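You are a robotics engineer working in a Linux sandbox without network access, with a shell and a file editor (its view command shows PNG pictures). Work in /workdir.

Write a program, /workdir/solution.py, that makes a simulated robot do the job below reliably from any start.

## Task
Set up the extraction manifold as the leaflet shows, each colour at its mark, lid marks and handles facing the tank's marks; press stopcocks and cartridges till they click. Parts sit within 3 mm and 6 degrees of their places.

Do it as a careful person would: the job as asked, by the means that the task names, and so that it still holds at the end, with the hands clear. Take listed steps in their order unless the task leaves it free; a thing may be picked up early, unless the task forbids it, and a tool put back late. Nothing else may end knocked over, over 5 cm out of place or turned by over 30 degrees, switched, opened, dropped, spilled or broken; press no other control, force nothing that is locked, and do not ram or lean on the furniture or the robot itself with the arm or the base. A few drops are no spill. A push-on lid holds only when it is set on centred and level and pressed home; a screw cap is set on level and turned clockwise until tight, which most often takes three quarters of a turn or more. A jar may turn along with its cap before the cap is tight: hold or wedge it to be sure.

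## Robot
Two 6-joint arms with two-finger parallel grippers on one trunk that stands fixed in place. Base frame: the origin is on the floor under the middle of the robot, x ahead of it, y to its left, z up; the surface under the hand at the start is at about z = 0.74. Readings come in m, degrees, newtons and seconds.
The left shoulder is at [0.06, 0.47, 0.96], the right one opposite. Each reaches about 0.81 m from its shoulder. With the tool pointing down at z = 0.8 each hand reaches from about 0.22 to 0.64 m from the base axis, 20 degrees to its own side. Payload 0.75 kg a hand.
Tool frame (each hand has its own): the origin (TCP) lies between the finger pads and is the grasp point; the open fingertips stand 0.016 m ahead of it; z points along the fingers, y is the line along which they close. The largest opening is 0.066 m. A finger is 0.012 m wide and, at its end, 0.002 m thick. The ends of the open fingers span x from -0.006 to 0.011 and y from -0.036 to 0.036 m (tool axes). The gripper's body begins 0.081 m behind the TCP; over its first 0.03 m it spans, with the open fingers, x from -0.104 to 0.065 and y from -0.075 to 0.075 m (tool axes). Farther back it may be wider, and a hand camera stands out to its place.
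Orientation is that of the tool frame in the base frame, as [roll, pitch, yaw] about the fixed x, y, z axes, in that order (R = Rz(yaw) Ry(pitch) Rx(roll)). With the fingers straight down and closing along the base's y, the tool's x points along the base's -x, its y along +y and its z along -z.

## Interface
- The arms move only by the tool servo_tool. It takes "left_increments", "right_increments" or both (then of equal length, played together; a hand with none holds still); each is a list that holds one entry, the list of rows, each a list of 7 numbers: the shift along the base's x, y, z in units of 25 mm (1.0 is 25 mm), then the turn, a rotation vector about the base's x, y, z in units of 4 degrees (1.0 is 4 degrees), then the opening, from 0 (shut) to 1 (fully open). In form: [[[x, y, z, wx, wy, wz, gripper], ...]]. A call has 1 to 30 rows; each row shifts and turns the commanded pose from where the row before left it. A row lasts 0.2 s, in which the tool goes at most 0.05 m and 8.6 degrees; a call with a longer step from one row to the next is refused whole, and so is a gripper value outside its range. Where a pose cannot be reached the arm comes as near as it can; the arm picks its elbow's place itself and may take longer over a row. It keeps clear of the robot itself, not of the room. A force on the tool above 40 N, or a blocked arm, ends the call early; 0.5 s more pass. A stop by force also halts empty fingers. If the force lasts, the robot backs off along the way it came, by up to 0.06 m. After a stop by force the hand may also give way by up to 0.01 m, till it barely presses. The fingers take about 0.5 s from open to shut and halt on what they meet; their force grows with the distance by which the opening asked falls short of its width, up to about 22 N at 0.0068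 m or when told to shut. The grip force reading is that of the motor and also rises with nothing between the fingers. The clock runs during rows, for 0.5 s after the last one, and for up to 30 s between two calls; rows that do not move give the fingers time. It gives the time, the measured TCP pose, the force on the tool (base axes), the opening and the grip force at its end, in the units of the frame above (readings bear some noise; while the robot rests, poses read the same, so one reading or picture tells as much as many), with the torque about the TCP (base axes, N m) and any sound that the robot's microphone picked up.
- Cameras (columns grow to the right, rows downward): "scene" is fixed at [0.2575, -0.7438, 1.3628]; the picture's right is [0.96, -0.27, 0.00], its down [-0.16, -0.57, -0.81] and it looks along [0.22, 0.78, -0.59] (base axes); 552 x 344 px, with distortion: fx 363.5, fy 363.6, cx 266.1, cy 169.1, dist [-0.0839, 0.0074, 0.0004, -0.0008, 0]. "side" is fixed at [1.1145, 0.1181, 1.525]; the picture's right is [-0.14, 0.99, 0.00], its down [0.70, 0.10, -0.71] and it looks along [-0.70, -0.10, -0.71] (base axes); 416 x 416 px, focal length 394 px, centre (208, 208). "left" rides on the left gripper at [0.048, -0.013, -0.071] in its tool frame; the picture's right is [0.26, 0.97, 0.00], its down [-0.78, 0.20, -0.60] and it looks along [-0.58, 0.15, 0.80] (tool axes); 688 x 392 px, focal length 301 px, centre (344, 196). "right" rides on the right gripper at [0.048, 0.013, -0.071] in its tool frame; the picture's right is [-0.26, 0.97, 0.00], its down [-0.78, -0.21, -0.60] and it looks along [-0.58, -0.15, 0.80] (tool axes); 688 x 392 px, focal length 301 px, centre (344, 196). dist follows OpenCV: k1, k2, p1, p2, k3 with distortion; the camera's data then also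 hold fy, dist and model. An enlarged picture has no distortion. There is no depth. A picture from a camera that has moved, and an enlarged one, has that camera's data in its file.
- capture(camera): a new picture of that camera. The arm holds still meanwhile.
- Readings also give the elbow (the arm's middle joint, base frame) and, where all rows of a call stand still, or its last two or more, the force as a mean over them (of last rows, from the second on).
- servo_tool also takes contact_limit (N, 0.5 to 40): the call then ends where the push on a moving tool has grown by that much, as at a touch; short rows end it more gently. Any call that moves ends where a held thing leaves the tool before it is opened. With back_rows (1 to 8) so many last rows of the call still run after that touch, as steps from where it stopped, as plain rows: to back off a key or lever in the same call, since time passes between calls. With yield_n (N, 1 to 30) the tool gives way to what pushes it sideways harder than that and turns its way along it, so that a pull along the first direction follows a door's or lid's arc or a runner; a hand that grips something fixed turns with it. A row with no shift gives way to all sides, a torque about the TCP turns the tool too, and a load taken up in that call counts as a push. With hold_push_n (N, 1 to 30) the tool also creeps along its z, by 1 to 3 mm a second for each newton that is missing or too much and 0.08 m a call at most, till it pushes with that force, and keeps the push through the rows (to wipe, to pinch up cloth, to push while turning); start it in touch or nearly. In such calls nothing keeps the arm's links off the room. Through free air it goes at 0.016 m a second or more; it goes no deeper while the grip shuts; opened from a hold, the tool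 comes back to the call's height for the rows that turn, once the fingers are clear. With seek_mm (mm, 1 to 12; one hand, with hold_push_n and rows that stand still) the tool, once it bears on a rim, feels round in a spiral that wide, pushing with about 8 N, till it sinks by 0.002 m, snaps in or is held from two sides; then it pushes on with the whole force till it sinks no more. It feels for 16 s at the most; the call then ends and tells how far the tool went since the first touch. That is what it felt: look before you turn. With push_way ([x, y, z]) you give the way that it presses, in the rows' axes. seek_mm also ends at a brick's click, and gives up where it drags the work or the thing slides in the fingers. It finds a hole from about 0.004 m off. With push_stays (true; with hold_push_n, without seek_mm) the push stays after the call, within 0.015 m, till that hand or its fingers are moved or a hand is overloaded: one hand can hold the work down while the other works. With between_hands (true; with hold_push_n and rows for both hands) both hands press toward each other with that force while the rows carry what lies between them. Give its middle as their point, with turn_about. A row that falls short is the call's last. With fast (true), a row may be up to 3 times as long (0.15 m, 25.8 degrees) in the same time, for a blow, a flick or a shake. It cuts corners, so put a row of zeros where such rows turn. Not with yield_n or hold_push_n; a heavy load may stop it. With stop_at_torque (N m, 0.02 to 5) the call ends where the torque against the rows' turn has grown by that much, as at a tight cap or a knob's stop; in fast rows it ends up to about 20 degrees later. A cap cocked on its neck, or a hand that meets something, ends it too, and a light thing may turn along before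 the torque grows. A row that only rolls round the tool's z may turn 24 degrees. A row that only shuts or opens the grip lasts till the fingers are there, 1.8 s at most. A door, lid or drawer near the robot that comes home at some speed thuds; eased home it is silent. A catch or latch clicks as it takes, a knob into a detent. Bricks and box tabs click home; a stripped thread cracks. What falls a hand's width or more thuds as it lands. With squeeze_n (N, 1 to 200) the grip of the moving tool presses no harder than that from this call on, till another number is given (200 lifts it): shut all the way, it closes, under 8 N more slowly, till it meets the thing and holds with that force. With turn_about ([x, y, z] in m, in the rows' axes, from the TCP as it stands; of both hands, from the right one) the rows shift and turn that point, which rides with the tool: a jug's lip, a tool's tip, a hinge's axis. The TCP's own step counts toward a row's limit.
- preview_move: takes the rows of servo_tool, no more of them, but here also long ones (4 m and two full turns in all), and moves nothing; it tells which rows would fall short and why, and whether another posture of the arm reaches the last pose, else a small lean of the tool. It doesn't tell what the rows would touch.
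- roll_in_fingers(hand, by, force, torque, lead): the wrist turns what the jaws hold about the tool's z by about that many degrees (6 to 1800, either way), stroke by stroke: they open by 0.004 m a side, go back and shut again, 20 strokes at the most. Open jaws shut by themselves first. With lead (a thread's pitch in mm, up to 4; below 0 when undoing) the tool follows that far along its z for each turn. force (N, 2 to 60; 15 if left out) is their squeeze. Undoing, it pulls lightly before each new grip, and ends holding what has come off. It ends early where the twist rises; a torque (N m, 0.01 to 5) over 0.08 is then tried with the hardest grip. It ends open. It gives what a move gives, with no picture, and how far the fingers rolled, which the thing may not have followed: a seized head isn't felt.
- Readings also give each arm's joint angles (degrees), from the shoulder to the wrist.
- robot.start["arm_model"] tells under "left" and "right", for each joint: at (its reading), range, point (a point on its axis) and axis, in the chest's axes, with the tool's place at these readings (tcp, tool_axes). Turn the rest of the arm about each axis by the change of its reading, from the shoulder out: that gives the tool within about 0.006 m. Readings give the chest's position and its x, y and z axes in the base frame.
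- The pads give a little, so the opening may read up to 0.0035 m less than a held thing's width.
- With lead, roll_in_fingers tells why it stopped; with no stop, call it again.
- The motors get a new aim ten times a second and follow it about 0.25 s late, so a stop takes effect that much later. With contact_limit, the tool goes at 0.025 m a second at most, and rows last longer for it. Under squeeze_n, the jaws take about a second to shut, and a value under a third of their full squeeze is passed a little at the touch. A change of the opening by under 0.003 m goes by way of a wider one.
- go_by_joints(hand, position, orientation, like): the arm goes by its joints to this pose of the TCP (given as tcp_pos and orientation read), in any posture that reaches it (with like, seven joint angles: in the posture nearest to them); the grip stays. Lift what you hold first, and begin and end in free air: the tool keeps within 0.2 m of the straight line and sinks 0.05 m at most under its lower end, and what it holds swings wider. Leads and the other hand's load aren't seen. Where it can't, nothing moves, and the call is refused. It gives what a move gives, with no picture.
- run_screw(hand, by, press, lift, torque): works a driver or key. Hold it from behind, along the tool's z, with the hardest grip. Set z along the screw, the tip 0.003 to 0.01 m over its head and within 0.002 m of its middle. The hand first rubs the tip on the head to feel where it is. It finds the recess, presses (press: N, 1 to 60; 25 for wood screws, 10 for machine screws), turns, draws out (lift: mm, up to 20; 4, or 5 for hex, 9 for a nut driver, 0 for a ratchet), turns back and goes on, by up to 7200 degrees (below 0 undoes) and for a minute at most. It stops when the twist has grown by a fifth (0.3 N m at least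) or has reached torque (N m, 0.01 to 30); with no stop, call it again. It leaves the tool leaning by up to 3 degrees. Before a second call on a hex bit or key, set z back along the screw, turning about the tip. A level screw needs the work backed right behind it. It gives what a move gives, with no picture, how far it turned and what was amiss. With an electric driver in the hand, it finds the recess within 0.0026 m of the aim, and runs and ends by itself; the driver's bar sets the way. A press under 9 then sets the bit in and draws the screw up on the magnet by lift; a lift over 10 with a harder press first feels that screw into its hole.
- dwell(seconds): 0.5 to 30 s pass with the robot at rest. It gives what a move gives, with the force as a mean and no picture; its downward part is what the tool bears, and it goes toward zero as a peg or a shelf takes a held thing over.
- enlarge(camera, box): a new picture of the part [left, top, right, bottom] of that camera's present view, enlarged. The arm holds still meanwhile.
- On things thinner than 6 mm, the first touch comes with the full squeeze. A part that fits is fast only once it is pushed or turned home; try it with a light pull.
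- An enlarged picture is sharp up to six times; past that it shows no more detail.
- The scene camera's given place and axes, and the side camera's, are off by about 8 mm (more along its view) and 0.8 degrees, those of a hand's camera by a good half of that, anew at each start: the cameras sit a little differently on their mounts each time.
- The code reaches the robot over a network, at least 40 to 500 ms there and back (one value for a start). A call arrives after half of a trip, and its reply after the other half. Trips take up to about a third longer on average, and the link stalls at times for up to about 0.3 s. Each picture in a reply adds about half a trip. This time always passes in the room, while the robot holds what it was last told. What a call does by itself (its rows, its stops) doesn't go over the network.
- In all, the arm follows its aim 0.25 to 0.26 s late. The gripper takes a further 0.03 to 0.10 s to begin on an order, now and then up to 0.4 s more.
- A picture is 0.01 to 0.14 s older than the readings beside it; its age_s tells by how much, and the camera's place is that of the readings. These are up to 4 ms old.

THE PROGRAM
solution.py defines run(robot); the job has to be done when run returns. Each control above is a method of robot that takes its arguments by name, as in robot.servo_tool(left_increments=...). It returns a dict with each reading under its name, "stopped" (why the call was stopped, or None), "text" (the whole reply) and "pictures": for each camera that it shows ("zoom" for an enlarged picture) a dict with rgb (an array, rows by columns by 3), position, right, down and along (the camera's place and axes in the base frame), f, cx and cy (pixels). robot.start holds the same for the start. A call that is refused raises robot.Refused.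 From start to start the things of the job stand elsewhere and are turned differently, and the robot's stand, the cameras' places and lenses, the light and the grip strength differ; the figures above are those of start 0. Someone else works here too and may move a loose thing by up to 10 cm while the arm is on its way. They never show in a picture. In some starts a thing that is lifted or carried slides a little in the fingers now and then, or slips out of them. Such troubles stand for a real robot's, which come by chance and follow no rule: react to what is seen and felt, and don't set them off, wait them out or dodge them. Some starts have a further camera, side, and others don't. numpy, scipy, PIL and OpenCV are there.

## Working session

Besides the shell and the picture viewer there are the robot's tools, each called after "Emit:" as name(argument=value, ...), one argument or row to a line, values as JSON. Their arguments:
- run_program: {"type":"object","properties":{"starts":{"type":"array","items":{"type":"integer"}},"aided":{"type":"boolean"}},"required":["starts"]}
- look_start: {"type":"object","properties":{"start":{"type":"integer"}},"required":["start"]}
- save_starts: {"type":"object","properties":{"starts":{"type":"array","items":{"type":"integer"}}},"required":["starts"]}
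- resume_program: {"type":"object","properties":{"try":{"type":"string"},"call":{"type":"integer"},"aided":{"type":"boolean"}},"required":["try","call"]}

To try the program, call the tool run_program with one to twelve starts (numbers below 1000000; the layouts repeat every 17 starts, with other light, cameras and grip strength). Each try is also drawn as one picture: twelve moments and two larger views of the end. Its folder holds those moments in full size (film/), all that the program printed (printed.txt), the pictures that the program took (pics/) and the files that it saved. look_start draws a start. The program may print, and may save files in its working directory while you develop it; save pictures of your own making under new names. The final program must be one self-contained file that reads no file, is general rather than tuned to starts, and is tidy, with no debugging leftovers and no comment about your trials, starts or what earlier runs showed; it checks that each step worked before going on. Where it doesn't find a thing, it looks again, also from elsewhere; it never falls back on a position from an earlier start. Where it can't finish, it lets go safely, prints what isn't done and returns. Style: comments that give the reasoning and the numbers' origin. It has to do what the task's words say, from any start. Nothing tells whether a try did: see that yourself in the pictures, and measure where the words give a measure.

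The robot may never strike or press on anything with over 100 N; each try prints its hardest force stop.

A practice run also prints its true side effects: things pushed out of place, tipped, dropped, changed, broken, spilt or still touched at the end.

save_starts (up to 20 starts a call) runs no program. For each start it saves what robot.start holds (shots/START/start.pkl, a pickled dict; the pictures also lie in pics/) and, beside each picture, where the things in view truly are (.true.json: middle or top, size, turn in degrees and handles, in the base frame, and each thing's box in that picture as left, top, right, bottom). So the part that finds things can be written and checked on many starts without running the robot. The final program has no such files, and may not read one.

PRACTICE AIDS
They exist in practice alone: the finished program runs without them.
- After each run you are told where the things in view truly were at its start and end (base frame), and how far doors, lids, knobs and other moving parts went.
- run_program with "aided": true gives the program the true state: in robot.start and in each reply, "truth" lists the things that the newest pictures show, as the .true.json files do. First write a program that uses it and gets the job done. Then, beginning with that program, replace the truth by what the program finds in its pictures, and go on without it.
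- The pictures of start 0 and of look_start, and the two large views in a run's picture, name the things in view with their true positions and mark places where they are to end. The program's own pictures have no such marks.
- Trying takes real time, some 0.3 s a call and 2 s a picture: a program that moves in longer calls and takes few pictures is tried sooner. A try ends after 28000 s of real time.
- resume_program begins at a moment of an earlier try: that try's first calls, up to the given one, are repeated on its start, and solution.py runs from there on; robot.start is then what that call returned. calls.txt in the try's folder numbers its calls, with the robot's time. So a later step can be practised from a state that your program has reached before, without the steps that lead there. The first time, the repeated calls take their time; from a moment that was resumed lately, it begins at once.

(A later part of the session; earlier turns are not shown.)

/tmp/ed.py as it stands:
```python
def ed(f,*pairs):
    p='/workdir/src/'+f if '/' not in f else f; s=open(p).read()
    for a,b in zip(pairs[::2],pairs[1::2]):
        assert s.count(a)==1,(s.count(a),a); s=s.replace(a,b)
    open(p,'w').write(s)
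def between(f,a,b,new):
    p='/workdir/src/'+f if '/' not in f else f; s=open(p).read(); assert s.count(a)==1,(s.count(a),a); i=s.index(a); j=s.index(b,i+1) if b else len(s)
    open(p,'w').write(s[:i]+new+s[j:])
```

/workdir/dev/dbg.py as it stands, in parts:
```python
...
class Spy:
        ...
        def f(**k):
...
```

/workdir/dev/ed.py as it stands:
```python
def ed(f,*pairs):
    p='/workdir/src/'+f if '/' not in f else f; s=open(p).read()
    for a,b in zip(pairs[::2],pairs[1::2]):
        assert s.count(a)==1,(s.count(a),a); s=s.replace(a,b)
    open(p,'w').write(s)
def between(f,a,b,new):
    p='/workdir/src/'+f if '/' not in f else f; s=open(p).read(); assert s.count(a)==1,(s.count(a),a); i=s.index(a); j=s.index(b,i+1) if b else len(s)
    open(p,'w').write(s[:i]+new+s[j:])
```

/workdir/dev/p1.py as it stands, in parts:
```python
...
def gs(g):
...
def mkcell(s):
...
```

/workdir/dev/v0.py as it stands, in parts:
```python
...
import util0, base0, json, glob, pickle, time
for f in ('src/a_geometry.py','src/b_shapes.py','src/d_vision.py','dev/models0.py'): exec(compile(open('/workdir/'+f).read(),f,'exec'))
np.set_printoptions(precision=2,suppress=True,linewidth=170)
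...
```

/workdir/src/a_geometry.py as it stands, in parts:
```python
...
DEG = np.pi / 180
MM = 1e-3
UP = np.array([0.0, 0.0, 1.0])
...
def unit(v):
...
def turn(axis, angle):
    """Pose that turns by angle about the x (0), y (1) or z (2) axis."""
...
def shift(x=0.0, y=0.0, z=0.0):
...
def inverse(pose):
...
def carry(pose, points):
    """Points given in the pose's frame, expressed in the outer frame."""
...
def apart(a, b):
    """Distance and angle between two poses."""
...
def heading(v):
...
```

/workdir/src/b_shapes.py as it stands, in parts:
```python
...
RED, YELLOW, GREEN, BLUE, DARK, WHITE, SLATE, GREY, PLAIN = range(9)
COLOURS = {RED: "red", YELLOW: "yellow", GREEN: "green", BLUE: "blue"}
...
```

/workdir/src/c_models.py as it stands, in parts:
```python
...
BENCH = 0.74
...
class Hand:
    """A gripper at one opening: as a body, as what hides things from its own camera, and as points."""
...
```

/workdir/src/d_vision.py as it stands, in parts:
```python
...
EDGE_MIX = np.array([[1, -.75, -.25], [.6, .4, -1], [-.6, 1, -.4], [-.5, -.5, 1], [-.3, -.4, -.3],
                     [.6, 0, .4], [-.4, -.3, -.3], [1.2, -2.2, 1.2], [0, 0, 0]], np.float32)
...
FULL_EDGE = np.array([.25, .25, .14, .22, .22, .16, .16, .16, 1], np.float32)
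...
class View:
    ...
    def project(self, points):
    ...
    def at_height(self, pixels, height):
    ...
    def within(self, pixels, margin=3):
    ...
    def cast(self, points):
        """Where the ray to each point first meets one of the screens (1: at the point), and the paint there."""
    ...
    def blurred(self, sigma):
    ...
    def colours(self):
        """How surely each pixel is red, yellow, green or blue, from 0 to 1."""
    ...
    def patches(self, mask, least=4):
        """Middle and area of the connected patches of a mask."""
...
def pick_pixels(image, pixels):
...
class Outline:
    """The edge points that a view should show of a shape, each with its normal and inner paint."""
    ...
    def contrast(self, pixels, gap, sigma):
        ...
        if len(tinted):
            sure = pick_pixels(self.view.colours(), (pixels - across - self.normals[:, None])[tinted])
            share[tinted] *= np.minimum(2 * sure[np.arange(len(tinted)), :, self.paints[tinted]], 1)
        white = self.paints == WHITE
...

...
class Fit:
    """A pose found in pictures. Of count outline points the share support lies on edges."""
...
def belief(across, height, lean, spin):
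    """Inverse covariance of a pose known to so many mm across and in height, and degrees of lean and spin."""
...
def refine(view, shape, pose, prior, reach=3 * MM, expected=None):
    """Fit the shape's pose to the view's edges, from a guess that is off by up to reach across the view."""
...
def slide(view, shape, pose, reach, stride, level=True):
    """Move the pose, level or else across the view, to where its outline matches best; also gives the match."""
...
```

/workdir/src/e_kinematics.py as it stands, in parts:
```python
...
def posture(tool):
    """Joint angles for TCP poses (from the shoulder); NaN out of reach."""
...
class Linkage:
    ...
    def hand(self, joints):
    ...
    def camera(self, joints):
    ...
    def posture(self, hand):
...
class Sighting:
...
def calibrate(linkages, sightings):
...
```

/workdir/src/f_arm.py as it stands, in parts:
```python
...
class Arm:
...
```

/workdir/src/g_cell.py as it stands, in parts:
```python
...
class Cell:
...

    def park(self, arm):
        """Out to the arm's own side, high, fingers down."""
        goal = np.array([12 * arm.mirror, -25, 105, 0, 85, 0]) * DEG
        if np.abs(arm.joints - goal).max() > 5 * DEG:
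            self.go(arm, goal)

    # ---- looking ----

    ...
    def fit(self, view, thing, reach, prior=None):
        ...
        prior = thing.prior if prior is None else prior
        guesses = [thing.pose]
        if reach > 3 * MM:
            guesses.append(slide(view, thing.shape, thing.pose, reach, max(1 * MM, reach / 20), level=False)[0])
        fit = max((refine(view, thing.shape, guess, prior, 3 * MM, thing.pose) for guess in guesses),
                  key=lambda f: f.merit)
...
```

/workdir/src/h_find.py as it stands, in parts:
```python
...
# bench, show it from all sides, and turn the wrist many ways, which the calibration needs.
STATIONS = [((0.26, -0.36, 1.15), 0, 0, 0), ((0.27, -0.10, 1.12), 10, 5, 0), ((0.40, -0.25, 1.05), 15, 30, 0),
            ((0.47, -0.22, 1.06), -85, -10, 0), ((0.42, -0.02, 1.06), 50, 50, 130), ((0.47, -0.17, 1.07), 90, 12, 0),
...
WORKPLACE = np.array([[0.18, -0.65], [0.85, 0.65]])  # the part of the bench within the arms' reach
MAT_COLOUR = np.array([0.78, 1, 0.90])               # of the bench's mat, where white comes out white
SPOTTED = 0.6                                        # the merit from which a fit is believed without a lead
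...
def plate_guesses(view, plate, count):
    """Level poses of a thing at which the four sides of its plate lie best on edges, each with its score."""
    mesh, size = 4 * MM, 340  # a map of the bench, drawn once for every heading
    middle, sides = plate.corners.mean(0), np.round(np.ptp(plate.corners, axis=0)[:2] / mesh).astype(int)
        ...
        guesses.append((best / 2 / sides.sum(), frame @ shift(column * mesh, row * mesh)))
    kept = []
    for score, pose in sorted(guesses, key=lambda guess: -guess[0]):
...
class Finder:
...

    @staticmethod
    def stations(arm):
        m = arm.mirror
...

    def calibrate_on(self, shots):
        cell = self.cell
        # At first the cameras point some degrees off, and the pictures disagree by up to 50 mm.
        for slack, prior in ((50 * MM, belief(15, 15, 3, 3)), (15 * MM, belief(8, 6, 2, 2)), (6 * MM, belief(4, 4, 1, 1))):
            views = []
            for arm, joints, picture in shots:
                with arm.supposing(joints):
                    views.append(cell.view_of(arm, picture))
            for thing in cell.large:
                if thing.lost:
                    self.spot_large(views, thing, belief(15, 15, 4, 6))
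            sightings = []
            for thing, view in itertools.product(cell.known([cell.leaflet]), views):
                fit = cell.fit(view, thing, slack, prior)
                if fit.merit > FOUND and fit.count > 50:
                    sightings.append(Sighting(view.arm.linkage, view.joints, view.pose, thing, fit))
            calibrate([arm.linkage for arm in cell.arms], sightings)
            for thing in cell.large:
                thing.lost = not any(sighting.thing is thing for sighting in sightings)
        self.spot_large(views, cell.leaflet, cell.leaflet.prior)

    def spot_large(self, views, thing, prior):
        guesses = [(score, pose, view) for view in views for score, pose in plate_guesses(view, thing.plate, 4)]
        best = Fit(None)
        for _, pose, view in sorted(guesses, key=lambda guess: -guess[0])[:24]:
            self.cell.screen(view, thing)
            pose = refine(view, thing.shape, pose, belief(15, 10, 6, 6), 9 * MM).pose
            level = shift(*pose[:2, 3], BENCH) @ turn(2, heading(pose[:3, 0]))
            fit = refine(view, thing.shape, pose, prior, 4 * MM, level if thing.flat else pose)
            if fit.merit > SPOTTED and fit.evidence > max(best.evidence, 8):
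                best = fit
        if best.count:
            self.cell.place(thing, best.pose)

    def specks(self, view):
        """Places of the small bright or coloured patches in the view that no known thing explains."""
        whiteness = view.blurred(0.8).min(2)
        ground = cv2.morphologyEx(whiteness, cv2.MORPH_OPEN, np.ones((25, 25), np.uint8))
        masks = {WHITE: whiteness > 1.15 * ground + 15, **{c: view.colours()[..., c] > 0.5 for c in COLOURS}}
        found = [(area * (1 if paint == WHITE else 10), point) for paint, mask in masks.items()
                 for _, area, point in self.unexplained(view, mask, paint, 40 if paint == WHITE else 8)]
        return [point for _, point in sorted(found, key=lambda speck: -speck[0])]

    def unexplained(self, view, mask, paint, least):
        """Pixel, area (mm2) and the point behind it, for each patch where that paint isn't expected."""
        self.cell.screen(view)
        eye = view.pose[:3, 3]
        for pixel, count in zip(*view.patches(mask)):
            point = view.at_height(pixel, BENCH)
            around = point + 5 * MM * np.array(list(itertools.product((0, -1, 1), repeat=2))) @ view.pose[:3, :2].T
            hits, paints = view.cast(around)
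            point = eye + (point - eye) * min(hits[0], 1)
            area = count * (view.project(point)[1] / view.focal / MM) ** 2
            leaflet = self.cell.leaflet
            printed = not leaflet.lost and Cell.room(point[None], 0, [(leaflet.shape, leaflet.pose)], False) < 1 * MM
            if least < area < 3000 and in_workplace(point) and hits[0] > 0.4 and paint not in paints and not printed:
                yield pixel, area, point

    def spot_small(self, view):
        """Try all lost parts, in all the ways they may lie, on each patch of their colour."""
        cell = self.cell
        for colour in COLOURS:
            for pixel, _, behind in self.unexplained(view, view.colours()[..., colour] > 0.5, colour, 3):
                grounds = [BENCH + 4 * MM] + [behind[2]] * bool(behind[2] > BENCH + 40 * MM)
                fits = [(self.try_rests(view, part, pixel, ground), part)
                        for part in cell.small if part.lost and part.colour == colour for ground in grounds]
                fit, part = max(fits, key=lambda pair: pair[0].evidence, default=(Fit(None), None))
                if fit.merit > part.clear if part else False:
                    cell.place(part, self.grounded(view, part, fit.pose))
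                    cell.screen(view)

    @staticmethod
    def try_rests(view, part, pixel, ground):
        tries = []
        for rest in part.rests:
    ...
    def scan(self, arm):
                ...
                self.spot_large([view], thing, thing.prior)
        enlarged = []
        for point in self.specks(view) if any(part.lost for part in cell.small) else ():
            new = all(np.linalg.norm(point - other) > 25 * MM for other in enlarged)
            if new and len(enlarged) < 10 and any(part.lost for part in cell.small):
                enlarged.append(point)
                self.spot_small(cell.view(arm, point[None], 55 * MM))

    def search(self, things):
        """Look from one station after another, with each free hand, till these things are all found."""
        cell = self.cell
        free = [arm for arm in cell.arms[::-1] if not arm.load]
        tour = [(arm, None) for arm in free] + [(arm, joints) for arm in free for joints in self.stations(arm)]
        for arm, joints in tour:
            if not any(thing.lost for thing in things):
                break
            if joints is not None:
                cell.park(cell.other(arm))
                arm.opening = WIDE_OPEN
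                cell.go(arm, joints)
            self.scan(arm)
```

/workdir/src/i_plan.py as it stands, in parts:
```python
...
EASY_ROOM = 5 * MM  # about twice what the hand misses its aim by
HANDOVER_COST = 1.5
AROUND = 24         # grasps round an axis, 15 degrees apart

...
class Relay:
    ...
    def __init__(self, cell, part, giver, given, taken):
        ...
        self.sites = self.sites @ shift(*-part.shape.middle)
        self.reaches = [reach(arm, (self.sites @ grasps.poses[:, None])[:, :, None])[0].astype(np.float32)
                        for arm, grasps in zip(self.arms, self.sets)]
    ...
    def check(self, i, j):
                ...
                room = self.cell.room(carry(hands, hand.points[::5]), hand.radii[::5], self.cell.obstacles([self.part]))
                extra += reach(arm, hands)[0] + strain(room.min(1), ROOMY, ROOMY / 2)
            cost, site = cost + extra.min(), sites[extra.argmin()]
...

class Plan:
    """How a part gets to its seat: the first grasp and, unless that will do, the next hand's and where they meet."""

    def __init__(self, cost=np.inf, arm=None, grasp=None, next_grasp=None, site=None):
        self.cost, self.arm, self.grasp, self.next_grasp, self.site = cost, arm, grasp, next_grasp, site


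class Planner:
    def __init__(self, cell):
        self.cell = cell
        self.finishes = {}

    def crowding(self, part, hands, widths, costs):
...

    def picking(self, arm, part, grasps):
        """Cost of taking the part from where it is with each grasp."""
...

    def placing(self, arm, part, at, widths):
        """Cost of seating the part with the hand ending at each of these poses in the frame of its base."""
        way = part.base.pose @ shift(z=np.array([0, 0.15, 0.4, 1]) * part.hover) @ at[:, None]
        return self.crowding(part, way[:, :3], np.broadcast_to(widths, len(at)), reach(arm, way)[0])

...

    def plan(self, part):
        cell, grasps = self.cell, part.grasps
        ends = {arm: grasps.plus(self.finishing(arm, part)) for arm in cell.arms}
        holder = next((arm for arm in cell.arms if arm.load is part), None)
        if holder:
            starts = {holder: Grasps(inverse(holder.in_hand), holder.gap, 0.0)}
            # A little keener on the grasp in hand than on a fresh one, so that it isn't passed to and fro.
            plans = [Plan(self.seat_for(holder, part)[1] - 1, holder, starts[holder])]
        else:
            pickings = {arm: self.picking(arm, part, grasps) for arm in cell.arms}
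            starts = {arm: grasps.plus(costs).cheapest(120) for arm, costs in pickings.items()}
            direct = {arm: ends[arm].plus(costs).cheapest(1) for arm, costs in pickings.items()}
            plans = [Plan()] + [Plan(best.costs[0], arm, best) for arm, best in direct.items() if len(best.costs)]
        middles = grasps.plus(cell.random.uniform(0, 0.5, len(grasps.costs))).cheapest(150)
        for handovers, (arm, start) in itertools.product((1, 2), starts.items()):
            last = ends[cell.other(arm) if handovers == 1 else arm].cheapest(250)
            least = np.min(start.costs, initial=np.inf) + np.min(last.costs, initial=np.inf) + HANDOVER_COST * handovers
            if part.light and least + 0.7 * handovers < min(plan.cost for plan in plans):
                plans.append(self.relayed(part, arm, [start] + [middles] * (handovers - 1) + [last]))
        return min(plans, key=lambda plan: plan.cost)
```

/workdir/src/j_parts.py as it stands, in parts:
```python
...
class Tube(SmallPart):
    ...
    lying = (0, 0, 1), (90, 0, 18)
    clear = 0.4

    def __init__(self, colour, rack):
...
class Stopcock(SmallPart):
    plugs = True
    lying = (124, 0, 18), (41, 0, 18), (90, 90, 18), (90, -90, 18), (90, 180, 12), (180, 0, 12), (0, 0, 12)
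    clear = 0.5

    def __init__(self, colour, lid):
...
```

View /tmp/a.png

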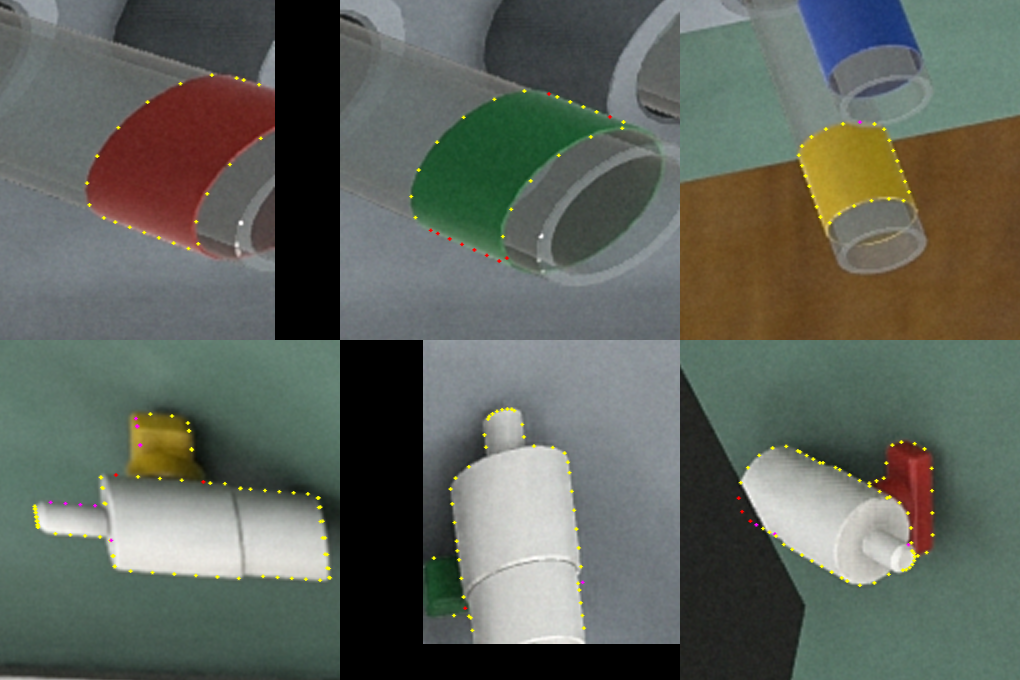

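```bash
cd /workdir/dev && python3 - <<'E'
from ed import *
between('d_vision.py','            sure = pick_pixels(self.view.colours()','            share[tinted] *=','''            inward = (self.normals * (1 + 1 * MM * self.view.focal / self.depth)[:, None])[tinted, None]
            # Gloss washes the colour out at a round part's very edge, so it is also sought 1 mm inside.
            sure = np.maximum(*[pick_pixels(self.view.colours(), (pixels - across)[tinted] - inside)
                                for inside in (self.normals[tinted, None], inward)])
''')
between('h_find.py','    mesh, size = 4 * MM, 340','    kept = []','''    mesh, size = 6 * MM, 224  # of a map of the bench at the plate's height
    middle, sides = plate.corners.mean(0), np.ptp(plate.corners, axis=0)[:2] / mesh
    line = (np.arange(size) - size // 2) * mesh
    centre = np.r_[WORKPLACE.mean(0), BENCH + 4 * MM]
    pixels, _ = view.project(centre + np.stack(np.broadcast_arrays(line, line[:, None], plate.corners[:, 2].max()), -1))
    rgb, shown = pick_pixels(view.blurred(1.5), pixels), cv2.erode(np.float32(view.within(pixels)), None)
    slopes = 2 * np.dstack(np.gradient(rgb @ EDGE_MIX[plate.paint])[::-1])
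    slopes *= (shown / (cv2.blur(rgb.mean(2), (3, 3)) + 12) / FULL_EDGE[plate.paint])[..., None]
    guesses = []
    for angle in range(0, 180, 4):
        frame, score = shift(*centre) @ turn(2, angle * DEG), np.zeros((size, size), np.float32)
        warp = cv2.getRotationMatrix2D((size // 2, size // 2), angle, 1)
        for k, (across, along) in enumerate((sides, sides[::-1])):
            rise = cv2.warpAffine(cv2.transform(slopes, frame[None, :2, k]), warp, (size, size), flags=cv2.INTER_NEAREST)
            edges = sum(np.roll(cv2.dilate(np.clip(sign * rise, 0, 1), None), round(sign * across / 2), 1 - k)
                        for sign in (1, -1))
            score += cv2.boxFilter(edges, -1, (int(along), 3) if k else (3, int(along)), normalize=False)
        _, best, _, (column, row) = cv2.minMaxLoc(score)
        guesses.append((best / 6 / sides.sum(), frame @ shift(line[column], line[row])))
''')
between('h_find.py','    def calibrate_on','    def specks','''    def calibrate_on(self, shots):
        cell = self.cell
        landmarks = [thing for thing in cell.large if thing is not cell.leaflet]
        # At first the cameras point some degrees off, and the pictures disagree by up to 50 mm.
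        for slack, prior in ((50, belief(15, 15, 3, 3)), (15, belief(8, 6, 2, 2)), (3, belief(4, 4, 1, 1))):
            views = []
            for arm, joints, picture in shots:
                with arm.supposing(joints):
                    views.append(cell.view_of(arm, picture))
            for thing in landmarks:
                if thing.lost:
                    self.spot_large(views, thing, belief(15, 15, 4, 6))
            sightings = []
            for thing, view in itertools.product(cell.known(), views):
                fit = cell.fit(view, thing, slack * MM, prior)
                if fit.merit > FOUND and fit.count > 50:
                    sightings.append(Sighting(view.arm.linkage, view.joints, view.pose, thing, fit))
            calibrate([arm.linkage for arm in cell.arms], sightings)
            for thing in landmarks:
                thing.lost = not any(sighting.thing is thing for sighting in sightings)
        self.spot_large(views, cell.leaflet, cell.leaflet.prior)

    def spot_large(self, views, thing, prior):
        guesses = [(score, pose, view) for view in views for score, pose in plate_guesses(view, thing.plate, 4)]
        best = Fit(None)
        for rank, (_, pose, view) in enumerate(sorted(guesses, key=lambda guess: -guess[0])[:32]):
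            if best.count and rank >= 8:
                break
            self.cell.screen(view, thing)
            pose = refine(view, thing.shape, pose, belief(15, 10, 6, 6), 10 * MM).pose
            level = shift(*pose[:2, 3], BENCH) @ turn(2, heading(pose[:3, 0]))
            fit = refine(view, thing.shape, pose, prior, 4 * MM, level if thing.flat else pose)
            if fit.merit > SPOTTED and fit.evidence > max(best.evidence, 8):
                best = fit
        if best.count:
            self.cell.place(thing, best.pose)

''')
between('h_find.py','    def specks','    @staticmethod\n    def try_rests','''    def specks(self, view):
        """The small bright or coloured patches in the view that no known thing explains: paint and place."""
        whiteness = view.blurred(0.8).min(2)
        ground = cv2.morphologyEx(whiteness, cv2.MORPH_OPEN, np.ones((25, 25), np.uint8))
        masks = {colour: view.colours()[..., colour] > 0.5 for colour in COLOURS}
        masks[WHITE] = whiteness > 1.15 * ground + 15
        found = [(min(area, 300) * (1 if paint == WHITE else 5), paint, point) for paint, mask in masks.items()
                 for _, area, point in self.unexplained(view, mask, paint, 80 if paint == WHITE else 15)]
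        return [speck[1:] for speck in sorted(found, key=lambda speck: -speck[0])]

    def unexplained(self, view, mask, paint, least):
        """Pixel, area (mm2) and the point behind it, for each patch of the mask where that paint isn't expected."""
        self.cell.screen(view)
        eye, leaflet = view.pose[:3, 3], self.cell.leaflet
        margin = 4 * MM * np.array(list(itertools.product((0, -1, 1), repeat=2))) @ view.pose[:3, :2].T
        for pixel, count in zip(*view.patches(mask)):
            point = view.at_height(pixel, BENCH)
            area = count * (view.project(point)[1] / view.focal / MM) ** 2
            if least < area < 3000 and in_workplace(point):
                hits, paints = view.cast(point + margin)
                point = eye + (point - eye) * min(hits[0], 1)
                # The labels' letters, the gauge's brass and the leaflet's drawings have these colours too.
                motley = (WHITE in paints and area < 50) or PLAIN in paints[hits < 1] or (
                    not leaflet.lost and Cell.room(point[None], 0, [(leaflet.shape, leaflet.pose)], False) < 1 * MM)
                if hits[0] > 0.4 and paint not in paints and not motley:
                    yield pixel, area, point

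    def spot_small(self, view):
        """Try all lost parts, in all the ways they may lie, on each patch of their colour."""
        cell = self.cell
        for colour in COLOURS:
            for pixel, _, behind in self.unexplained(view, view.colours()[..., colour] > 0.5, colour, 4):
                grounds = [BENCH + 4 * MM] + [behind[2]] * bool(behind[2] > BENCH + 40 * MM)
                fits = [(self.try_rests(view, part, pixel, ground), part) for part in cell.small for ground in grounds
                        if part.lost and part.colour == colour and view.within(pixel, 40)]
                fit, part = max(fits, key=lambda pair: pair[0].evidence, default=(Fit(None), None))
                if fit.merit > SPOTTED:
                    cell.place(part, self.grounded(view, part, fit.pose))
                    cell.screen(view)

''')
between('h_find.py','        enlarged = []',None,'''        enlarged = []
        for paint, point in self.specks(view) if any(part.lost for part in cell.small) else ():
            sought = any(part.lost and paint in part.shape.paints for part in cell.small)
            near = enlarged + [part.middle for part in cell.small if not part.lost and paint in part.shape.paints]
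            if sought and len(enlarged) < 8 and all(np.linalg.norm(point - other) > 20 * MM for other in near):
                enlarged.append(point)
                self.spot_small(cell.view(arm, point[None], 60 * MM))

    def search(self, things):
        """Look from where they stand and then from all stations, with the free hands, till the things are found."""
        cell = self.cell
        free = [arm for arm in cell.arms if not arm.load]
        for station, arm in itertools.product([None] + list(range(len(STATIONS))), free):
            if not any(thing.lost for thing in things):
                break
            if station is not None:
                cell.park(cell.other(arm))
                arm.opening = WIDE_OPEN
                cell.go(arm, self.stations(arm)[station])
            self.scan(arm)


''')
between('h_find.py','STATIONS = [','MAT_COLOUR =','''STATIONS = [((0.22, -0.33, 1.17), 10, -8, 0), ((0.45, -0.47, 1.12), 90, -8, 0), ((0.50, -0.33, 1.06), 140, -5, 0),
            ((0.47, -0.17, 1.07), 90, 12, 0), ((0.25, -0.10, 1.12), 10, 0, 0), ((0.40, -0.25, 1.05), 15, 30, 0),
            ((0.42, -0.02, 1.06), 50, 50, 130), ((0.47, -0.22, 1.06), -85, -10, 0)]
WORKPLACE = np.array([[0.18, -0.62], [0.80, 0.62]])  # the part of the bench within the arms' reach
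''')
ed('j_parts.py','    clear = 0.4\n','','12), (0, 0, 12)\n    clear = 0.5\n','12), (0, 0, 12)\n','    clear = 0.5\n','')
between('g_cell.py','    def park','    # ---- looking','''    def park(self, arm):
        """Out to the arm's own side, high, fingers down, unless it is about there."""
        if arm.hand[1, 3] * arm.mirror > -0.3 or arm.hand[2, 3] < 1.04:
            arm.opening = arm.opening if arm.load else WIDE_OPEN if self.room_to_open(arm) else arm.opening
            self.go(arm, np.array([20 * arm.mirror, -25, 105, 0, 90, -20 * arm.mirror]) * DEG)

''')
ed('g_cell.py','            arm.opening = arm.opening if arm.load else WIDE_OPEN if self.room_to_open(arm) else arm.opening\n','')
E
cat > t.py <<'E'
from p1 import *
c=mkcell(0); print(np.array(Finder.stations(c.right))/DEG, c.right.linkage.hand(np.array([20,-25,105,0,90,-20])*DEG))
E
python3 t.py; OPENBLAS_NUM_THREADS=1 python3 -m cProfile -s cumtime f1.py 013_start1 | head -18 | cut -c1-170
```

```text
[[  37.13  -17.67   84.26    4.22  120.47   29.04]
 [   4.84    8.53   64.93   -8.34  107.05  -87.58]
 [  19.99   19.08   61.18   -4.36   97.21 -120.65]
 [  32.19   28.95   43.96   10.31  100.47  -55.35]
 [  62.49   14.96   55.29   -0.    109.75   52.49]
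 [  38.97   -9.85  105.11  -13.9    57.7    28.59]
 [  51.56   10.46   88.54   -2.32   31.03  133.  ]
 [  26.89   22.25   56.79    9.34   97.1   113.36]] [[-0.75 -0.64  0.16  0.3 ]
 [-0.64  0.77  0.06 -0.38]
 [-0.16 -0.06 -0.98  1.1 ]
 [ 0.    0.    0.    1.  ]]
013_start1 27s tank [-3, -4, 1, -1] lid [1, -4, 0, -1] rack [0, -3, 0, 179] tube [0, -3, 0, -1] cart [-5, -3, 0, 0] leaf [-1, 8, 0, 0]
         7089503 function calls (7070886 primitive calls) in 28.616 seconds

   Ordered by: cumulative time

   ncalls  tottime  percall  cumtime  percall filename:lineno(function)
    392/1    0.004    0.000   28.617   28.617 {built-in method builtins.exec}
        1    0.003    0.003   28.617   28.617 f1.py:1(<module>)
        1    0.006    0.006   26.876   26.876 h_find.py:104(calibrate_on)
      240    0.005    0.000   16.434    0.068 g_cell.py:172(fit)
      740    0.456    0.001   15.686    0.021 d_vision.py:194(refine)
     4170    0.735    0.000   10.514    0.003 d_vision.py:96(__init__)
        6    0.005    0.001    9.342    1.557 h_find.py:126(spot_large)
9466/5574    0.010    0.000    8.614    0.002 {built-in method builtins.max}
      640    0.003    0.000    8.606    0.013 g_cell.py:179(<genexpr>)
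       96    0.382    0.004    6.938    0.072 h_find.py:31(plate_guesses)
    19208    4.154    0.000    5.984    0.000 b_shapes.py:113(cast)
     3927    1.623    0.000    4.602    0.001 d_vision.py:120(contrast)
```

```bash
cd /workdir/dev && python3 - <<'E'
from ed import *
ed('i_plan.py','[:, :, None])[0].astype','[:, :, None]).astype','reach(arm, hands)[0] +','reach(arm, hands) +','reach(arm, way)[0])','reach(arm, way))',
'HANDOVER_COST = 1.5\n','HANDOVER_COST, STOPOVER_COST = 1.5, 2.5\n')
between('i_plan.py','class Plan:','class Planner','''class Plan:
    """How a part gets to its seat: the first grasp and, unless that will do, the site to which the
    part is taken, for the other hand's grasp or else to be laid down there."""

    def __init__(self, cost=np.inf, arm=None, grasp=None, next_grasp=None, site=None):
        self.cost, self.arm, self.grasp, self.next_grasp, self.site = cost, arm, grasp, next_grasp, site

    def __lt__(self, other):
        return self.cost < other.cost


''')
between('i_plan.py','    def picking','    def placing','''    def picking(self, arm, part, grasps, pose):
        """Cost of taking the part with each grasp from this pose, or of laying it there."""
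        at = pose @ grasps.poses
        way = at[:, None] @ shift(z=np.array([0, -0.4, -1]) * APPROACH)
        costs = reach(arm, np.concatenate([way, (shift(z=part.lift) @ at)[:, None]], 1))
        return self.crowding(part, way, grasps.widths, costs + np.where(np.isfinite(grasps.costs), 0, np.inf))

''')
between('i_plan.py','    def plan(self, part)',None,'''    def plan(self, part):
        cell, grasps, holder = self.cell, part.grasps, self.cell.holder(part)
        ends = {arm: grasps.plus(self.finishing(arm, part)) for arm in cell.arms}
        if holder:
            starts = self.holds(part)
            # A little keener on the grasp in hand than on a fresh one, so that it isn't passed to and fro.
            plans = [Plan(self.seat_for(holder, part)[1] - 1, holder, starts[holder])]
        else:
            pickings = {arm: self.picking(arm, part, grasps, part.pose) for arm in cell.arms}
            starts = {arm: grasps.plus(costs).cheapest(120) for arm, costs in pickings.items()}
            direct = {arm: ends[arm].plus(costs).cheapest(1) for arm, costs in pickings.items()}
            plans = [Plan()] + [Plan(best.costs[0], arm, best) for arm, best in direct.items() if len(best.costs)]
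        for handovers, (arm, start) in itertools.product((1, 2), starts.items()):
            last = ends[cell.other(arm) if handovers == 1 else arm].cheapest(250)
            least = np.min(start.costs, initial=np.inf) + np.min(last.costs, initial=np.inf) + HANDOVER_COST * handovers
            if part.light and least + 0.7 * handovers < min(plans).cost:
                plans.append(self.relayed(part, arm, [start] + [self.middles(part)] * (handovers - 1) + [last]))
        finish = min(end.costs.min() for end in ends.values())
        if min(plans).cost > finish + STOPOVER_COST + 2 * HANDOVER_COST * part.light:
            plans.append(self.stopover(part, {arm: grasps.plus(finish + 1.5 * HANDOVER_COST) for arm in cell.arms}
                                       if part.light else ends))
        return min(plans)

    def middles(self, part):
        return part.grasps.plus(self.cell.random.uniform(0, 0.5, len(part.grasps.costs))).cheapest(150)

    def pinches(self, part, count=2500):
        """Rough grasps from any side, in which a small part may turn: good only for moving it aside."""
        random = self.cell.random
        hands = (turn(2, random.uniform(0, 360, count) * DEG) @ turn(0, random.normal(0, 14, count) * DEG)
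                 @ turn(1, random.uniform(110, 250, count) * DEG))
        heights = part.shape.middle[2] * random.uniform(0.6, 1.5, count)
        hands[:, :3, 3] = carry(part.pose, np.outer(heights, UP)) + 3 * MM * hands[:, :3, 2]
        skin = carry(inverse(hands) @ part.pose, part.shape.skin)
        half = np.max(np.abs(skin[..., 1]) * (np.abs(skin[..., 0]) < 7 * MM) * (skin[..., 2] < 0), 1)
        widths = np.ceil(half / (2 * MM)) * 4 * MM
        return Grasps(inverse(part.pose) @ hands, widths, 0.5 + strain(widths, 12 * MM, 37 * MM))

    def holds(self, part):
        """For each arm, the best ways to hold the part as it is now, whatever is to follow."""
        holder = self.cell.holder(part)
        if holder:
            return {holder: Grasps(inverse(holder.in_hand), holder.gap, 0.0)}
        grasps = part.grasps + self.pinches(part) if part.light else part.grasps
        return {arm: grasps.plus(self.picking(arm, part, grasps, part.pose)).cheapest(12) for arm in self.cell.arms}

    def free_places(self, part):
        """Poses of the part just over the bench, clear of all else and among the things, so not near its edge."""
        cell, holder = self.cell, self.cell.holder(part)
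        around = np.concatenate([thing.corners for thing in cell.known() if thing.flat])
        low, high = around.min(0), around.max(0)
        attitudes = [part.pose if part.light else np.eye(4)]
        attitudes += [turn(1, np.pi) @ holder.in_hand] if holder and part.light else []
        for k in range(1500):
            pose = turn(2, cell.random.uniform(0, 2 * np.pi)) @ attitudes[k % len(attitudes)]
            pose[:3, 3] = cell.random.uniform(low, high)
            pose[2, 3] += BENCH + 1.5 * MM - carry(pose, part.shape.corners)[:, 2].min()
            skin = carry(pose, part.shape.skin[::3])
            if ((skin > low) & (skin < high))[:, :2].all() and cell.room(skin, 0, cell.obstacles([part]), False) >= ROOMY:
                yield pose

    def stopover(self, part, onward=None):
        """The best plan to lay the part down elsewhere, from where it is to go on with one of the onward grasps."""
        holds, plans = {arm: grasps for arm, grasps in self.holds(part).items() if len(grasps.costs)}, [Plan()]
        for site in itertools.islice(self.free_places(part), 150 * len(holds)):
            options = [(arm, grasps.plus(self.picking(arm, part, grasps, site))) for arm, grasps in holds.items()]
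            plan = min(Plan(grasps.costs.min(), arm, grasps.cheapest(1), site=site) for arm, grasps in options)
            plan.cost += STOPOVER_COST
            if plan < min(plans):
                if onward:
                    plan.cost += min((grasps.costs + self.picking(arm, part, grasps, site)).min()
                                     for arm, grasps in onward.items())
                plans.append(plan)
            if len(plans) > 25 and min(plans) < Plan():
                break
        return min(plans)

    def vantage(self, arm, part, count=2000):
        """Joint angles from which the arm's camera shows the part on its base, crosswise to the other camera."""
        cell, other = self.cell, self.cell.other(arm)
        target = part.middle + (part.pose[:3, 3] - part.middle) / 2
        around, roll = cell.random.uniform(0, 2 * np.pi, (2, count))
        slant, far = cell.random.uniform(25, 75, count) * DEG, cell.random.uniform(0.17, 0.3, count) + part.shape.radius
        # The target is put 18 degrees up in the picture, above the fingers.
        cameras = (shift(*target) @ turn(2, around) @ turn(1, np.pi - slant) @ turn(2, roll) @ shift(z=-far)
                   @ turn(0, -18 * DEG))
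        hands = cameras @ inverse(arm.linkage.lens)
        joints = arm.linkage.posture(hands)
        parallel = unit(target - cameras[:, :3, 3]) @ unit(target - other.linkage.camera(other.joints)[:3, 3])
        costs = reach(arm, hands[:, None]) + 2 * parallel ** 2 + 0.3 * np.nan_to_num(np.abs(joints - arm.joints)).max(1)
        choices = []
        for k in np.argsort(costs)[:min(300, np.isfinite(costs).sum())]:
            if len(choices) < 50 and cell.room_along(arm, joints[k][None])[0] >= ROOMY:
                with arm.supposing(joints[k]):
                    view = cell.view_of(arm, arm.wide)
                shown = [Outline(cell.screen(view, t), t.shape, t.pose).points for t in (part, part.base)]
                counts = [np.sum(np.linalg.norm(points - target, axis=1) < part.shape.radius + 0.04) for points in shown]
                choices.append((costs[k] - 2.5 * np.log(np.add(counts, 3)).sum(), k))
        return [joints[k] for _, k in sorted(choices)]


''')
ed('g_cell.py','''        guesses = [thing.pose]
        if reach > 3 * MM:
            guesses.append(slide(view, thing.shape, thing.pose, reach, max(1 * MM, reach / 20), level=False)[0])
''','''        guess = slide(view, thing.shape, thing.pose, reach, max(1 * MM, reach / 20), level=False)[0]
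        guesses = [guess] + [thing.pose] * bool(apart(guess, thing.pose)[0] > 2 * MM)
''')
E
cat > p4.py <<'E'
from p1 import *
for s in map(int,sys.argv[1:]):
    c=mkcell(s); P=Planner(c); out=[]; t0=time.time()
    for t in c.known(): t.lost=False
    for p in [c.rack]+c.tubes+[c.lid]+c.stopcocks+c.cartridges:
        pl=P.plan(p); out.append(f"{pl.cost:4.1f}"+('' if pl.site is None or pl.next_grasp else f'S({pl.grasp.costs[0]:.1f} w{pl.grasp.widths[0]*1e3:.0f})')); p.pose=p.base.pose@p.seat
    print(f'{s:2d}',' '.join(out),round(time.time()-t0),flush=True)
E
export OPENBLAS_NUM_THREADS=1; (python3 p4.py 0 1 2 3 5 > /tmp/o0 2>&1 & python3 p4.py 7 9 11 14 15 > /tmp/o1 2>&1; wait); cat /tmp/o0 /tmp/o1
```

```text
 0  0.5  0.0  0.0  0.1  0.3  0.6  6.2S(1.5 w20)  2.1  2.6  2.2  3.0  1.0  1.5  5.6 5
 1  0.5  0.1  0.6  1.1  1.6  0.6  2.2  6.4S(1.6 w16)  4.6  2.2  1.1  1.1  1.1  1.2 5
 2  1.1  1.0  1.6  1.9  2.2  1.2  2.2  2.2  2.2  inf  1.2  1.1  0.6  1.1 3
 3  0.9  1.6  2.3  2.6  2.3  1.3  2.6  2.1  2.9  4.8  inf  1.1  2.4  2.5 4
 5  0.8  0.5  1.2  1.5  2.2  1.1  2.4  2.7  2.4  2.3  3.2  inf  0.7  1.0 4
 7  0.5  0.1  0.5  1.1  1.6  0.6  2.2  2.3  2.2  4.2  1.8  1.2  1.0  1.0 5
 9  0.5  0.1  0.4  1.1  1.8  0.7  5.0  3.0  2.4  2.2  1.0  1.1  1.1  1.1 4
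11  0.8  0.5  0.9  1.5  2.2  1.1  2.5  2.2  4.3  3.3  2.4  1.3  2.0  inf 3
14  1.4  1.1  1.9  2.3  3.2  inf  2.9  2.3  2.1  2.1  1.0  1.1  1.0  1.2 7
15  3.4  4.9S(0.0 w16)  2.2  1.9  2.3  inf  2.2  1.1  2.5  1.5  1.2  0.9  1.1  0.6 8
```

```bash
cd /workdir/dev && cat > p3.py <<'E'
from p1 import *
for s,n in ((3,'red cartridge'),(5,'yellow cartridge'),(11,'blue cartridge'),(14,'lid'),(15,'lid'),(15,'red tube')):
    c=mkcell(s); P=Planner(c)
    for p in [c.rack]+c.tubes+[c.lid]+c.stopcocks+c.cartridges:
        if p.name==n: break
        p.pose=p.base.pose@p.seat
    g=p.grasps+P.pinches(p) if p.plugs else p.grasps
    o=f'{s} {n} valid {np.isfinite(g.costs).sum()} free {len(list(P.free_places(p)))}'
    for a in c.arms:
        at=p.pose@g.poses; way=at[:,None]@shift(z=np.array([0,-.4,-1])*APPROACH)
        r=reach(a,np.concatenate([way,(shift(z=p.lift)@at)[:,None]],1))+g.costs; cr=P.crowding(p,way,g.widths,g.costs); f=P.finishing(a,p)+p.grasps.costs
        o+=f' | {a.side} reach {np.isfinite(r).sum()} room {np.isfinite(cr).sum()} both {np.isfinite(cr+r).sum()} fin {np.isfinite(f).sum()} {f.min():.1f}{gs(p.grasps[f.argmin()])}'
        if p.plugs and a is c.right:
            k=np.flatnonzero(np.isfinite(r)); M=np.array([[1e3*Cell.room(carry(at[i],Hand.at(p.opening(g.widths[i])).points),Hand.at(p.opening(g.widths[i])).radii,ob,b) for ob,b in (([],True),([(c.tank.shape,c.tank.pose)],False),([(c.boards[1].shape,c.boards[1].pose)],False))] for i in k])
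            o+='\n   '+' '.join(f'{M[j].round(1)}{gs(g[k[j]])}w{g.widths[k[j]]*1e3:.0f}' for j in np.argsort(-M.min(1))[:4])
        if 'tube' in n and a is c.left: o+=str(set(gs(g[i]) for i in np.flatnonzero(np.isfinite(cr+r))))
    print(o)
E
python3 p3.py
```

```text
3 red cartridge valid 1743 free 71 | left reach 0 room 322 both 0 fin 480 0.2(2,z19 l45) | right reach 34 room 322 both 0 fin 456 0.2(2,z19 l45)
   [-5.6 -0.5 -2.6](-3,z23 l105^)w16 [-6.7 -4.3  8.9](-2,z30 l120)w28 [ -9.3 -10.8   7.1](-2,z38 l120)w28 [ -5.6 -10.8   3.6](-3,z23 l105)w16
5 yellow cartridge valid 1804 free 51 | left reach 0 room 236 both 0 fin 480 0.3(2,z19 l45) | right reach 178 room 236 both 2 fin 264 0.7(3,z20 l60)
   [1.3 3.2 8.6](1,z47 l97)w32 [0.5 0.9 2.9](1,z44 l93)w20 [ 0.1 10.2  9.8](1,z52 l92^)w32 [0.6 0.  4.2](1,z46 l100)w32
11 blue cartridge valid 1806 free 104 | left reach 0 room 215 both 0 fin 432 0.5(3,z20 l60^) | right reach 59 room 215 both 0 fin 312 0.8(3,z20 l60)
   [-2.1  7.9 -1.3](-2,z51 l75)w16 [-2.1  6.2 -2.3](-2,z51 l75^)w16 [-2.8  4.8 -1. ](-2,z50 l60^)w16 [-2.8  4.8 -2.8](-2,z50 l60)w16
14 lid valid 630 free 15 | left reach 471 room 550 both 418 fin 58 1.1(3,z27 l50^) | right reach 342 room 550 both 303 fin 84 1.1(20,z37 l30)
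15 lid valid 630 free 3 | left reach 436 room 600 both 425 fin 10 1.4(19,z37 l50) | right reach 0 room 600 both 0 fin 124 0.7(3,z27 l40)
15 red tube valid 768 free 371 | left reach 489 room 355 both 306 fin 0 inf(0,z71 l0){'(1,z47 l45^)', '(-1,z74 l70)', '(-2,z72 l30)', '(-1,z48 l60)', '(-2,z74 l70^)', '(1,z71 l10^)', '(-1,z71 l20)', '(0,z72 l40^)', '(-1,z72 l50^)', '(-1,z72 l40^)', '(1,z72 l30^)', '(0,z72 l30^)', '(2,z74 l70^)', '(1,z71 l10)', '(2,z72 l40)', '(-0,z71 l10)', '(-3,z72 l40^)', '(1,z72 l50)', '(-2,z48 l60)', '(-0,z72 l40)', '(0,z71 l10)', '(1,z72 l50^)', '(-2,z72 l40)', '(-3,z47 l45)', '(1,z72 l40)', '(-1,z72 l40)', '(0,z72 l50^)', '(3,z72 l40^)', '(-1,z72 l50)', '(-1,z71 l20^)', '(1,z48 l60)', '(-0,z71 l10^)', '(-3,z72 l50)', '(0,z47 l45)', '(0,z72 l50)', '(-1,z71 l10)', '(-1,z72 l30^)', '(-0,z47 l45^)', '(-1,z47 l45)', '(0,z47 l45^)', '(-0,z72 l30)', '(-2,z72 l50^)', '(0,z48 l60)', '(2,z72 l40^)', '(-1,z47 l45^)', '(1,z71 l20)', '(2,z48 l60)', '(1,z72 l30)', '(2,z72 l30^)', '(-2,z74 l80)', '(2,z72 l30)', '(2,z72 l50)', '(1,z73 l60)', '(-2,z72 l50)', '(-0,z71 l0)', '(2,z72 l50^)', '(3,z72 l50)', '(-0,z71 l20^)', '(3,z73 l60^)', '(3,z72 l40)', '(0,z74 l70)', '(-2,z72 l30^)', '(-1,z71 l10^)', '(-3,z48 l60)', '(-2,z73 l60^)', '(2,z73 l60^)', '(1,z72 l40^)', '(0,z72 l40)', '(-3,z73 l60^)', '(1,z47 l45)', '(-3,z72 l40)', '(-0,z47 l45)', '(-3,z73 l60)', '(1,z71 l20^)', '(0,z71 l0)', '(-2,z74 l70)', '(2,z74 l70)', '(-1,z72 l30)', '(-1,z73 l60)', '(0,z71 l20)', '(-2,z73 l60)', '(-3,z47 l45^)', '(0,z72 l30)', '(3,z72 l50^)', '(0,z71 l20^)', '(2,z48 l60^)', '(2,z73 l60)', '(-3,z72 l50^)', '(-3,z48 l60^)', '(-2,z48 l60^)', '(0,z71 l10^)', '(-2,z72 l40^)', '(-0,z72 l40^)', '(-0,z71 l20)', '(0,z73 l60)', '(-0,z72 l30^)'} | right reach 0 room 355 both 0 fin 408 0.1(1,z71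 l20)
```

```bash
cd /workdir/dev && python3 - <<'E'
from ed import *
between('i_plan.py','    def pinches','    def holds','''    def pinches(self, arm, part, count=40000):
        """Rough grasps from any side, in which a small part may turn: good only for moving it aside."""
        random = self.cell.random
        hands = (turn(2, random.uniform(0, 360, count) * DEG) @ turn(0, random.normal(0, 16, count) * DEG)
                 @ turn(1, random.uniform(105, 255, count) * DEG))
        heights = part.shape.middle[2] * random.uniform(0.45, 1.7, count)
        hands[:, :3, 3] = carry(part.pose, np.outer(heights, UP)) + 3 * MM * hands[:, :3, 2]
        hands = hands[np.isfinite(reach(arm, hands[:, None]))][:4000]
        skin = carry(inverse(hands) @ part.pose, part.shape.skin)
        half = np.max(np.abs(skin[..., 1]) * (np.abs(skin[..., 0]) < 6 * MM) * (skin[..., 2] < 0), 1)
        widths = np.floor(half / (2 * MM)) * 4 * MM
        return Grasps(inverse(part.pose) @ hands, widths, 0.5 + 2 * strain(widths, 12 * MM, 57 * MM))

''')
ed('i_plan.py','''        grasps = part.grasps + self.pinches(part) if part.light else part.grasps
        return {arm: grasps.plus(self.picking(arm, part, grasps, part.pose)).cheapest(12) for arm in self.cell.arms}''',
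'''        sets = {arm: part.grasps + self.pinches(arm, part) if part.light else part.grasps for arm in self.cell.arms}
        return {arm: grasps.plus(self.picking(arm, part, grasps, part.pose)).cheapest(40) for arm, grasps in sets.items()}''',
'''            starts = {arm: grasps.plus(costs).cheapest(120)''','''            if part.round:  # all grasps round its axis lead on alike, so only the best of each ring counts
                for rings in (costs.reshape(-1, AROUND) for costs in pickings.values()):
                    rings[rings > rings.min(1, keepdims=True)] = np.inf
            starts = {arm: grasps.plus(costs).cheapest(120)''','range(1500)','range(8000)','''False) >= ROOMY:
                yield pose''','''False) > 12 * MM:
                yield pose''')
E
export OPENBLAS_NUM_THREADS=1; (python3 p4.py 0 1 2 3 5 > /tmp/o0 2>&1 & python3 p4.py 9 11 14 15 > /tmp/o1 2>&1; wait); cat /tmp/o0 /tmp/o1
cat > t.py <<'E'
from p1 import *
for s in (14,15):
  c=mkcell(s); P=Planner(c); p=c.lid
  for q in [c.rack]+c.tubes: q.pose=q.base.pose@q.seat
  H=P.holds(p); E={a:p.grasps.plus(P.finishing(a,p)) for a in c.arms}; print(p.pose[:3,3],heading(p.pose[:3,0])/DEG,heading(c.tank.pose[:3,0])/DEG)
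  for site in itertools.islice(P.free_places(p),8):
    print(site[:3,3],round(heading(site[:3,0])/DEG),np.array([np.min(g.costs+P.picking(a,p,g,site),initial=np.inf) for D in (H,E) for a,g in D.items() if len(g.costs)]))
E
python3 t.py
```

```text
 0  0.5  0.0  0.0  0.1  0.3  0.6  5.9S(1.1 w16)  2.1  2.6  2.2  3.0  1.0  1.5  5.6 6
 1  0.5  0.1  0.6  1.1  1.6  0.6  2.2  6.0S(1.1 w12)  4.6  2.2  1.1  1.1  1.1  1.2 7
 2  1.1  1.0  1.6  1.9  2.2  1.2  2.2  2.2  2.2  inf  1.2  1.1  0.6  1.1 4
 3  0.9  1.6  2.3  2.6  2.3  1.3  2.6  2.1  2.9  4.8  inf  1.1  2.4  2.5 4
 5  0.8  0.5  1.2  1.5  2.2  1.1  2.4  2.7  2.4  2.3  3.2  7.5S(2.5 w28)  0.7  1.0 6
 9  0.5  0.1  0.4  1.1  1.8  0.7  5.0  3.0  2.4  2.2  1.0  1.1  1.1  1.1 4
11  0.8  0.5  0.9  1.5  2.2  1.1  2.5  2.2  4.3  3.3  2.4  1.3  2.0  7.7S(2.4 w36) 5
14  1.4  1.1  1.9  2.3  2.3  4.9S(0.6 w60)  2.9  2.3  2.1  2.1  1.0  1.1  1.0  1.2 8
15  3.4  2.4  2.2  1.9  2.3  inf  2.2  1.1  2.5  1.5  1.2  0.9  1.1  0.6 8
[0.34 0.03 0.74] 94.0 -86.0
[ 0.75 -0.35  0.74] 23 [ inf 0.79  inf  inf]
[0.74 0.28 0.74] 50 [inf inf inf inf]
[0.77 0.36 0.74] -179 [1.46  inf  inf  inf]
[0.67 0.2  0.74] -110 [ inf  inf 1.27  inf]
[0.64 0.28 0.74] -93 [1.89  inf 1.28  inf]
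[0.74 0.35 0.74] -4 [inf inf 1.3 inf]
[0.78 0.3  0.74] -154 [inf inf inf inf]
[0.76 0.25 0.74] 13 [inf inf inf inf]
[0.56 0.25 0.75] -90.0 88.0
[ 0.72 -0.4   0.74] 23 [ inf  inf 0.78]
[0.74 0.31 0.74] -179 [ inf 2.82  inf]
[0.66 0.24 0.74] 81 [ inf 1.64  inf]
[0.73 0.26 0.74] 175 [ inf 2.82  inf]
[0.73 0.21 0.74] 8 [inf inf inf]
[0.65 0.23 0.74] -95 [1.04  inf  inf]
[0.74 0.25 0.74] 28 [inf inf inf]
[0.73 0.27 0.74] 147 [ inf 1.76  inf]
```

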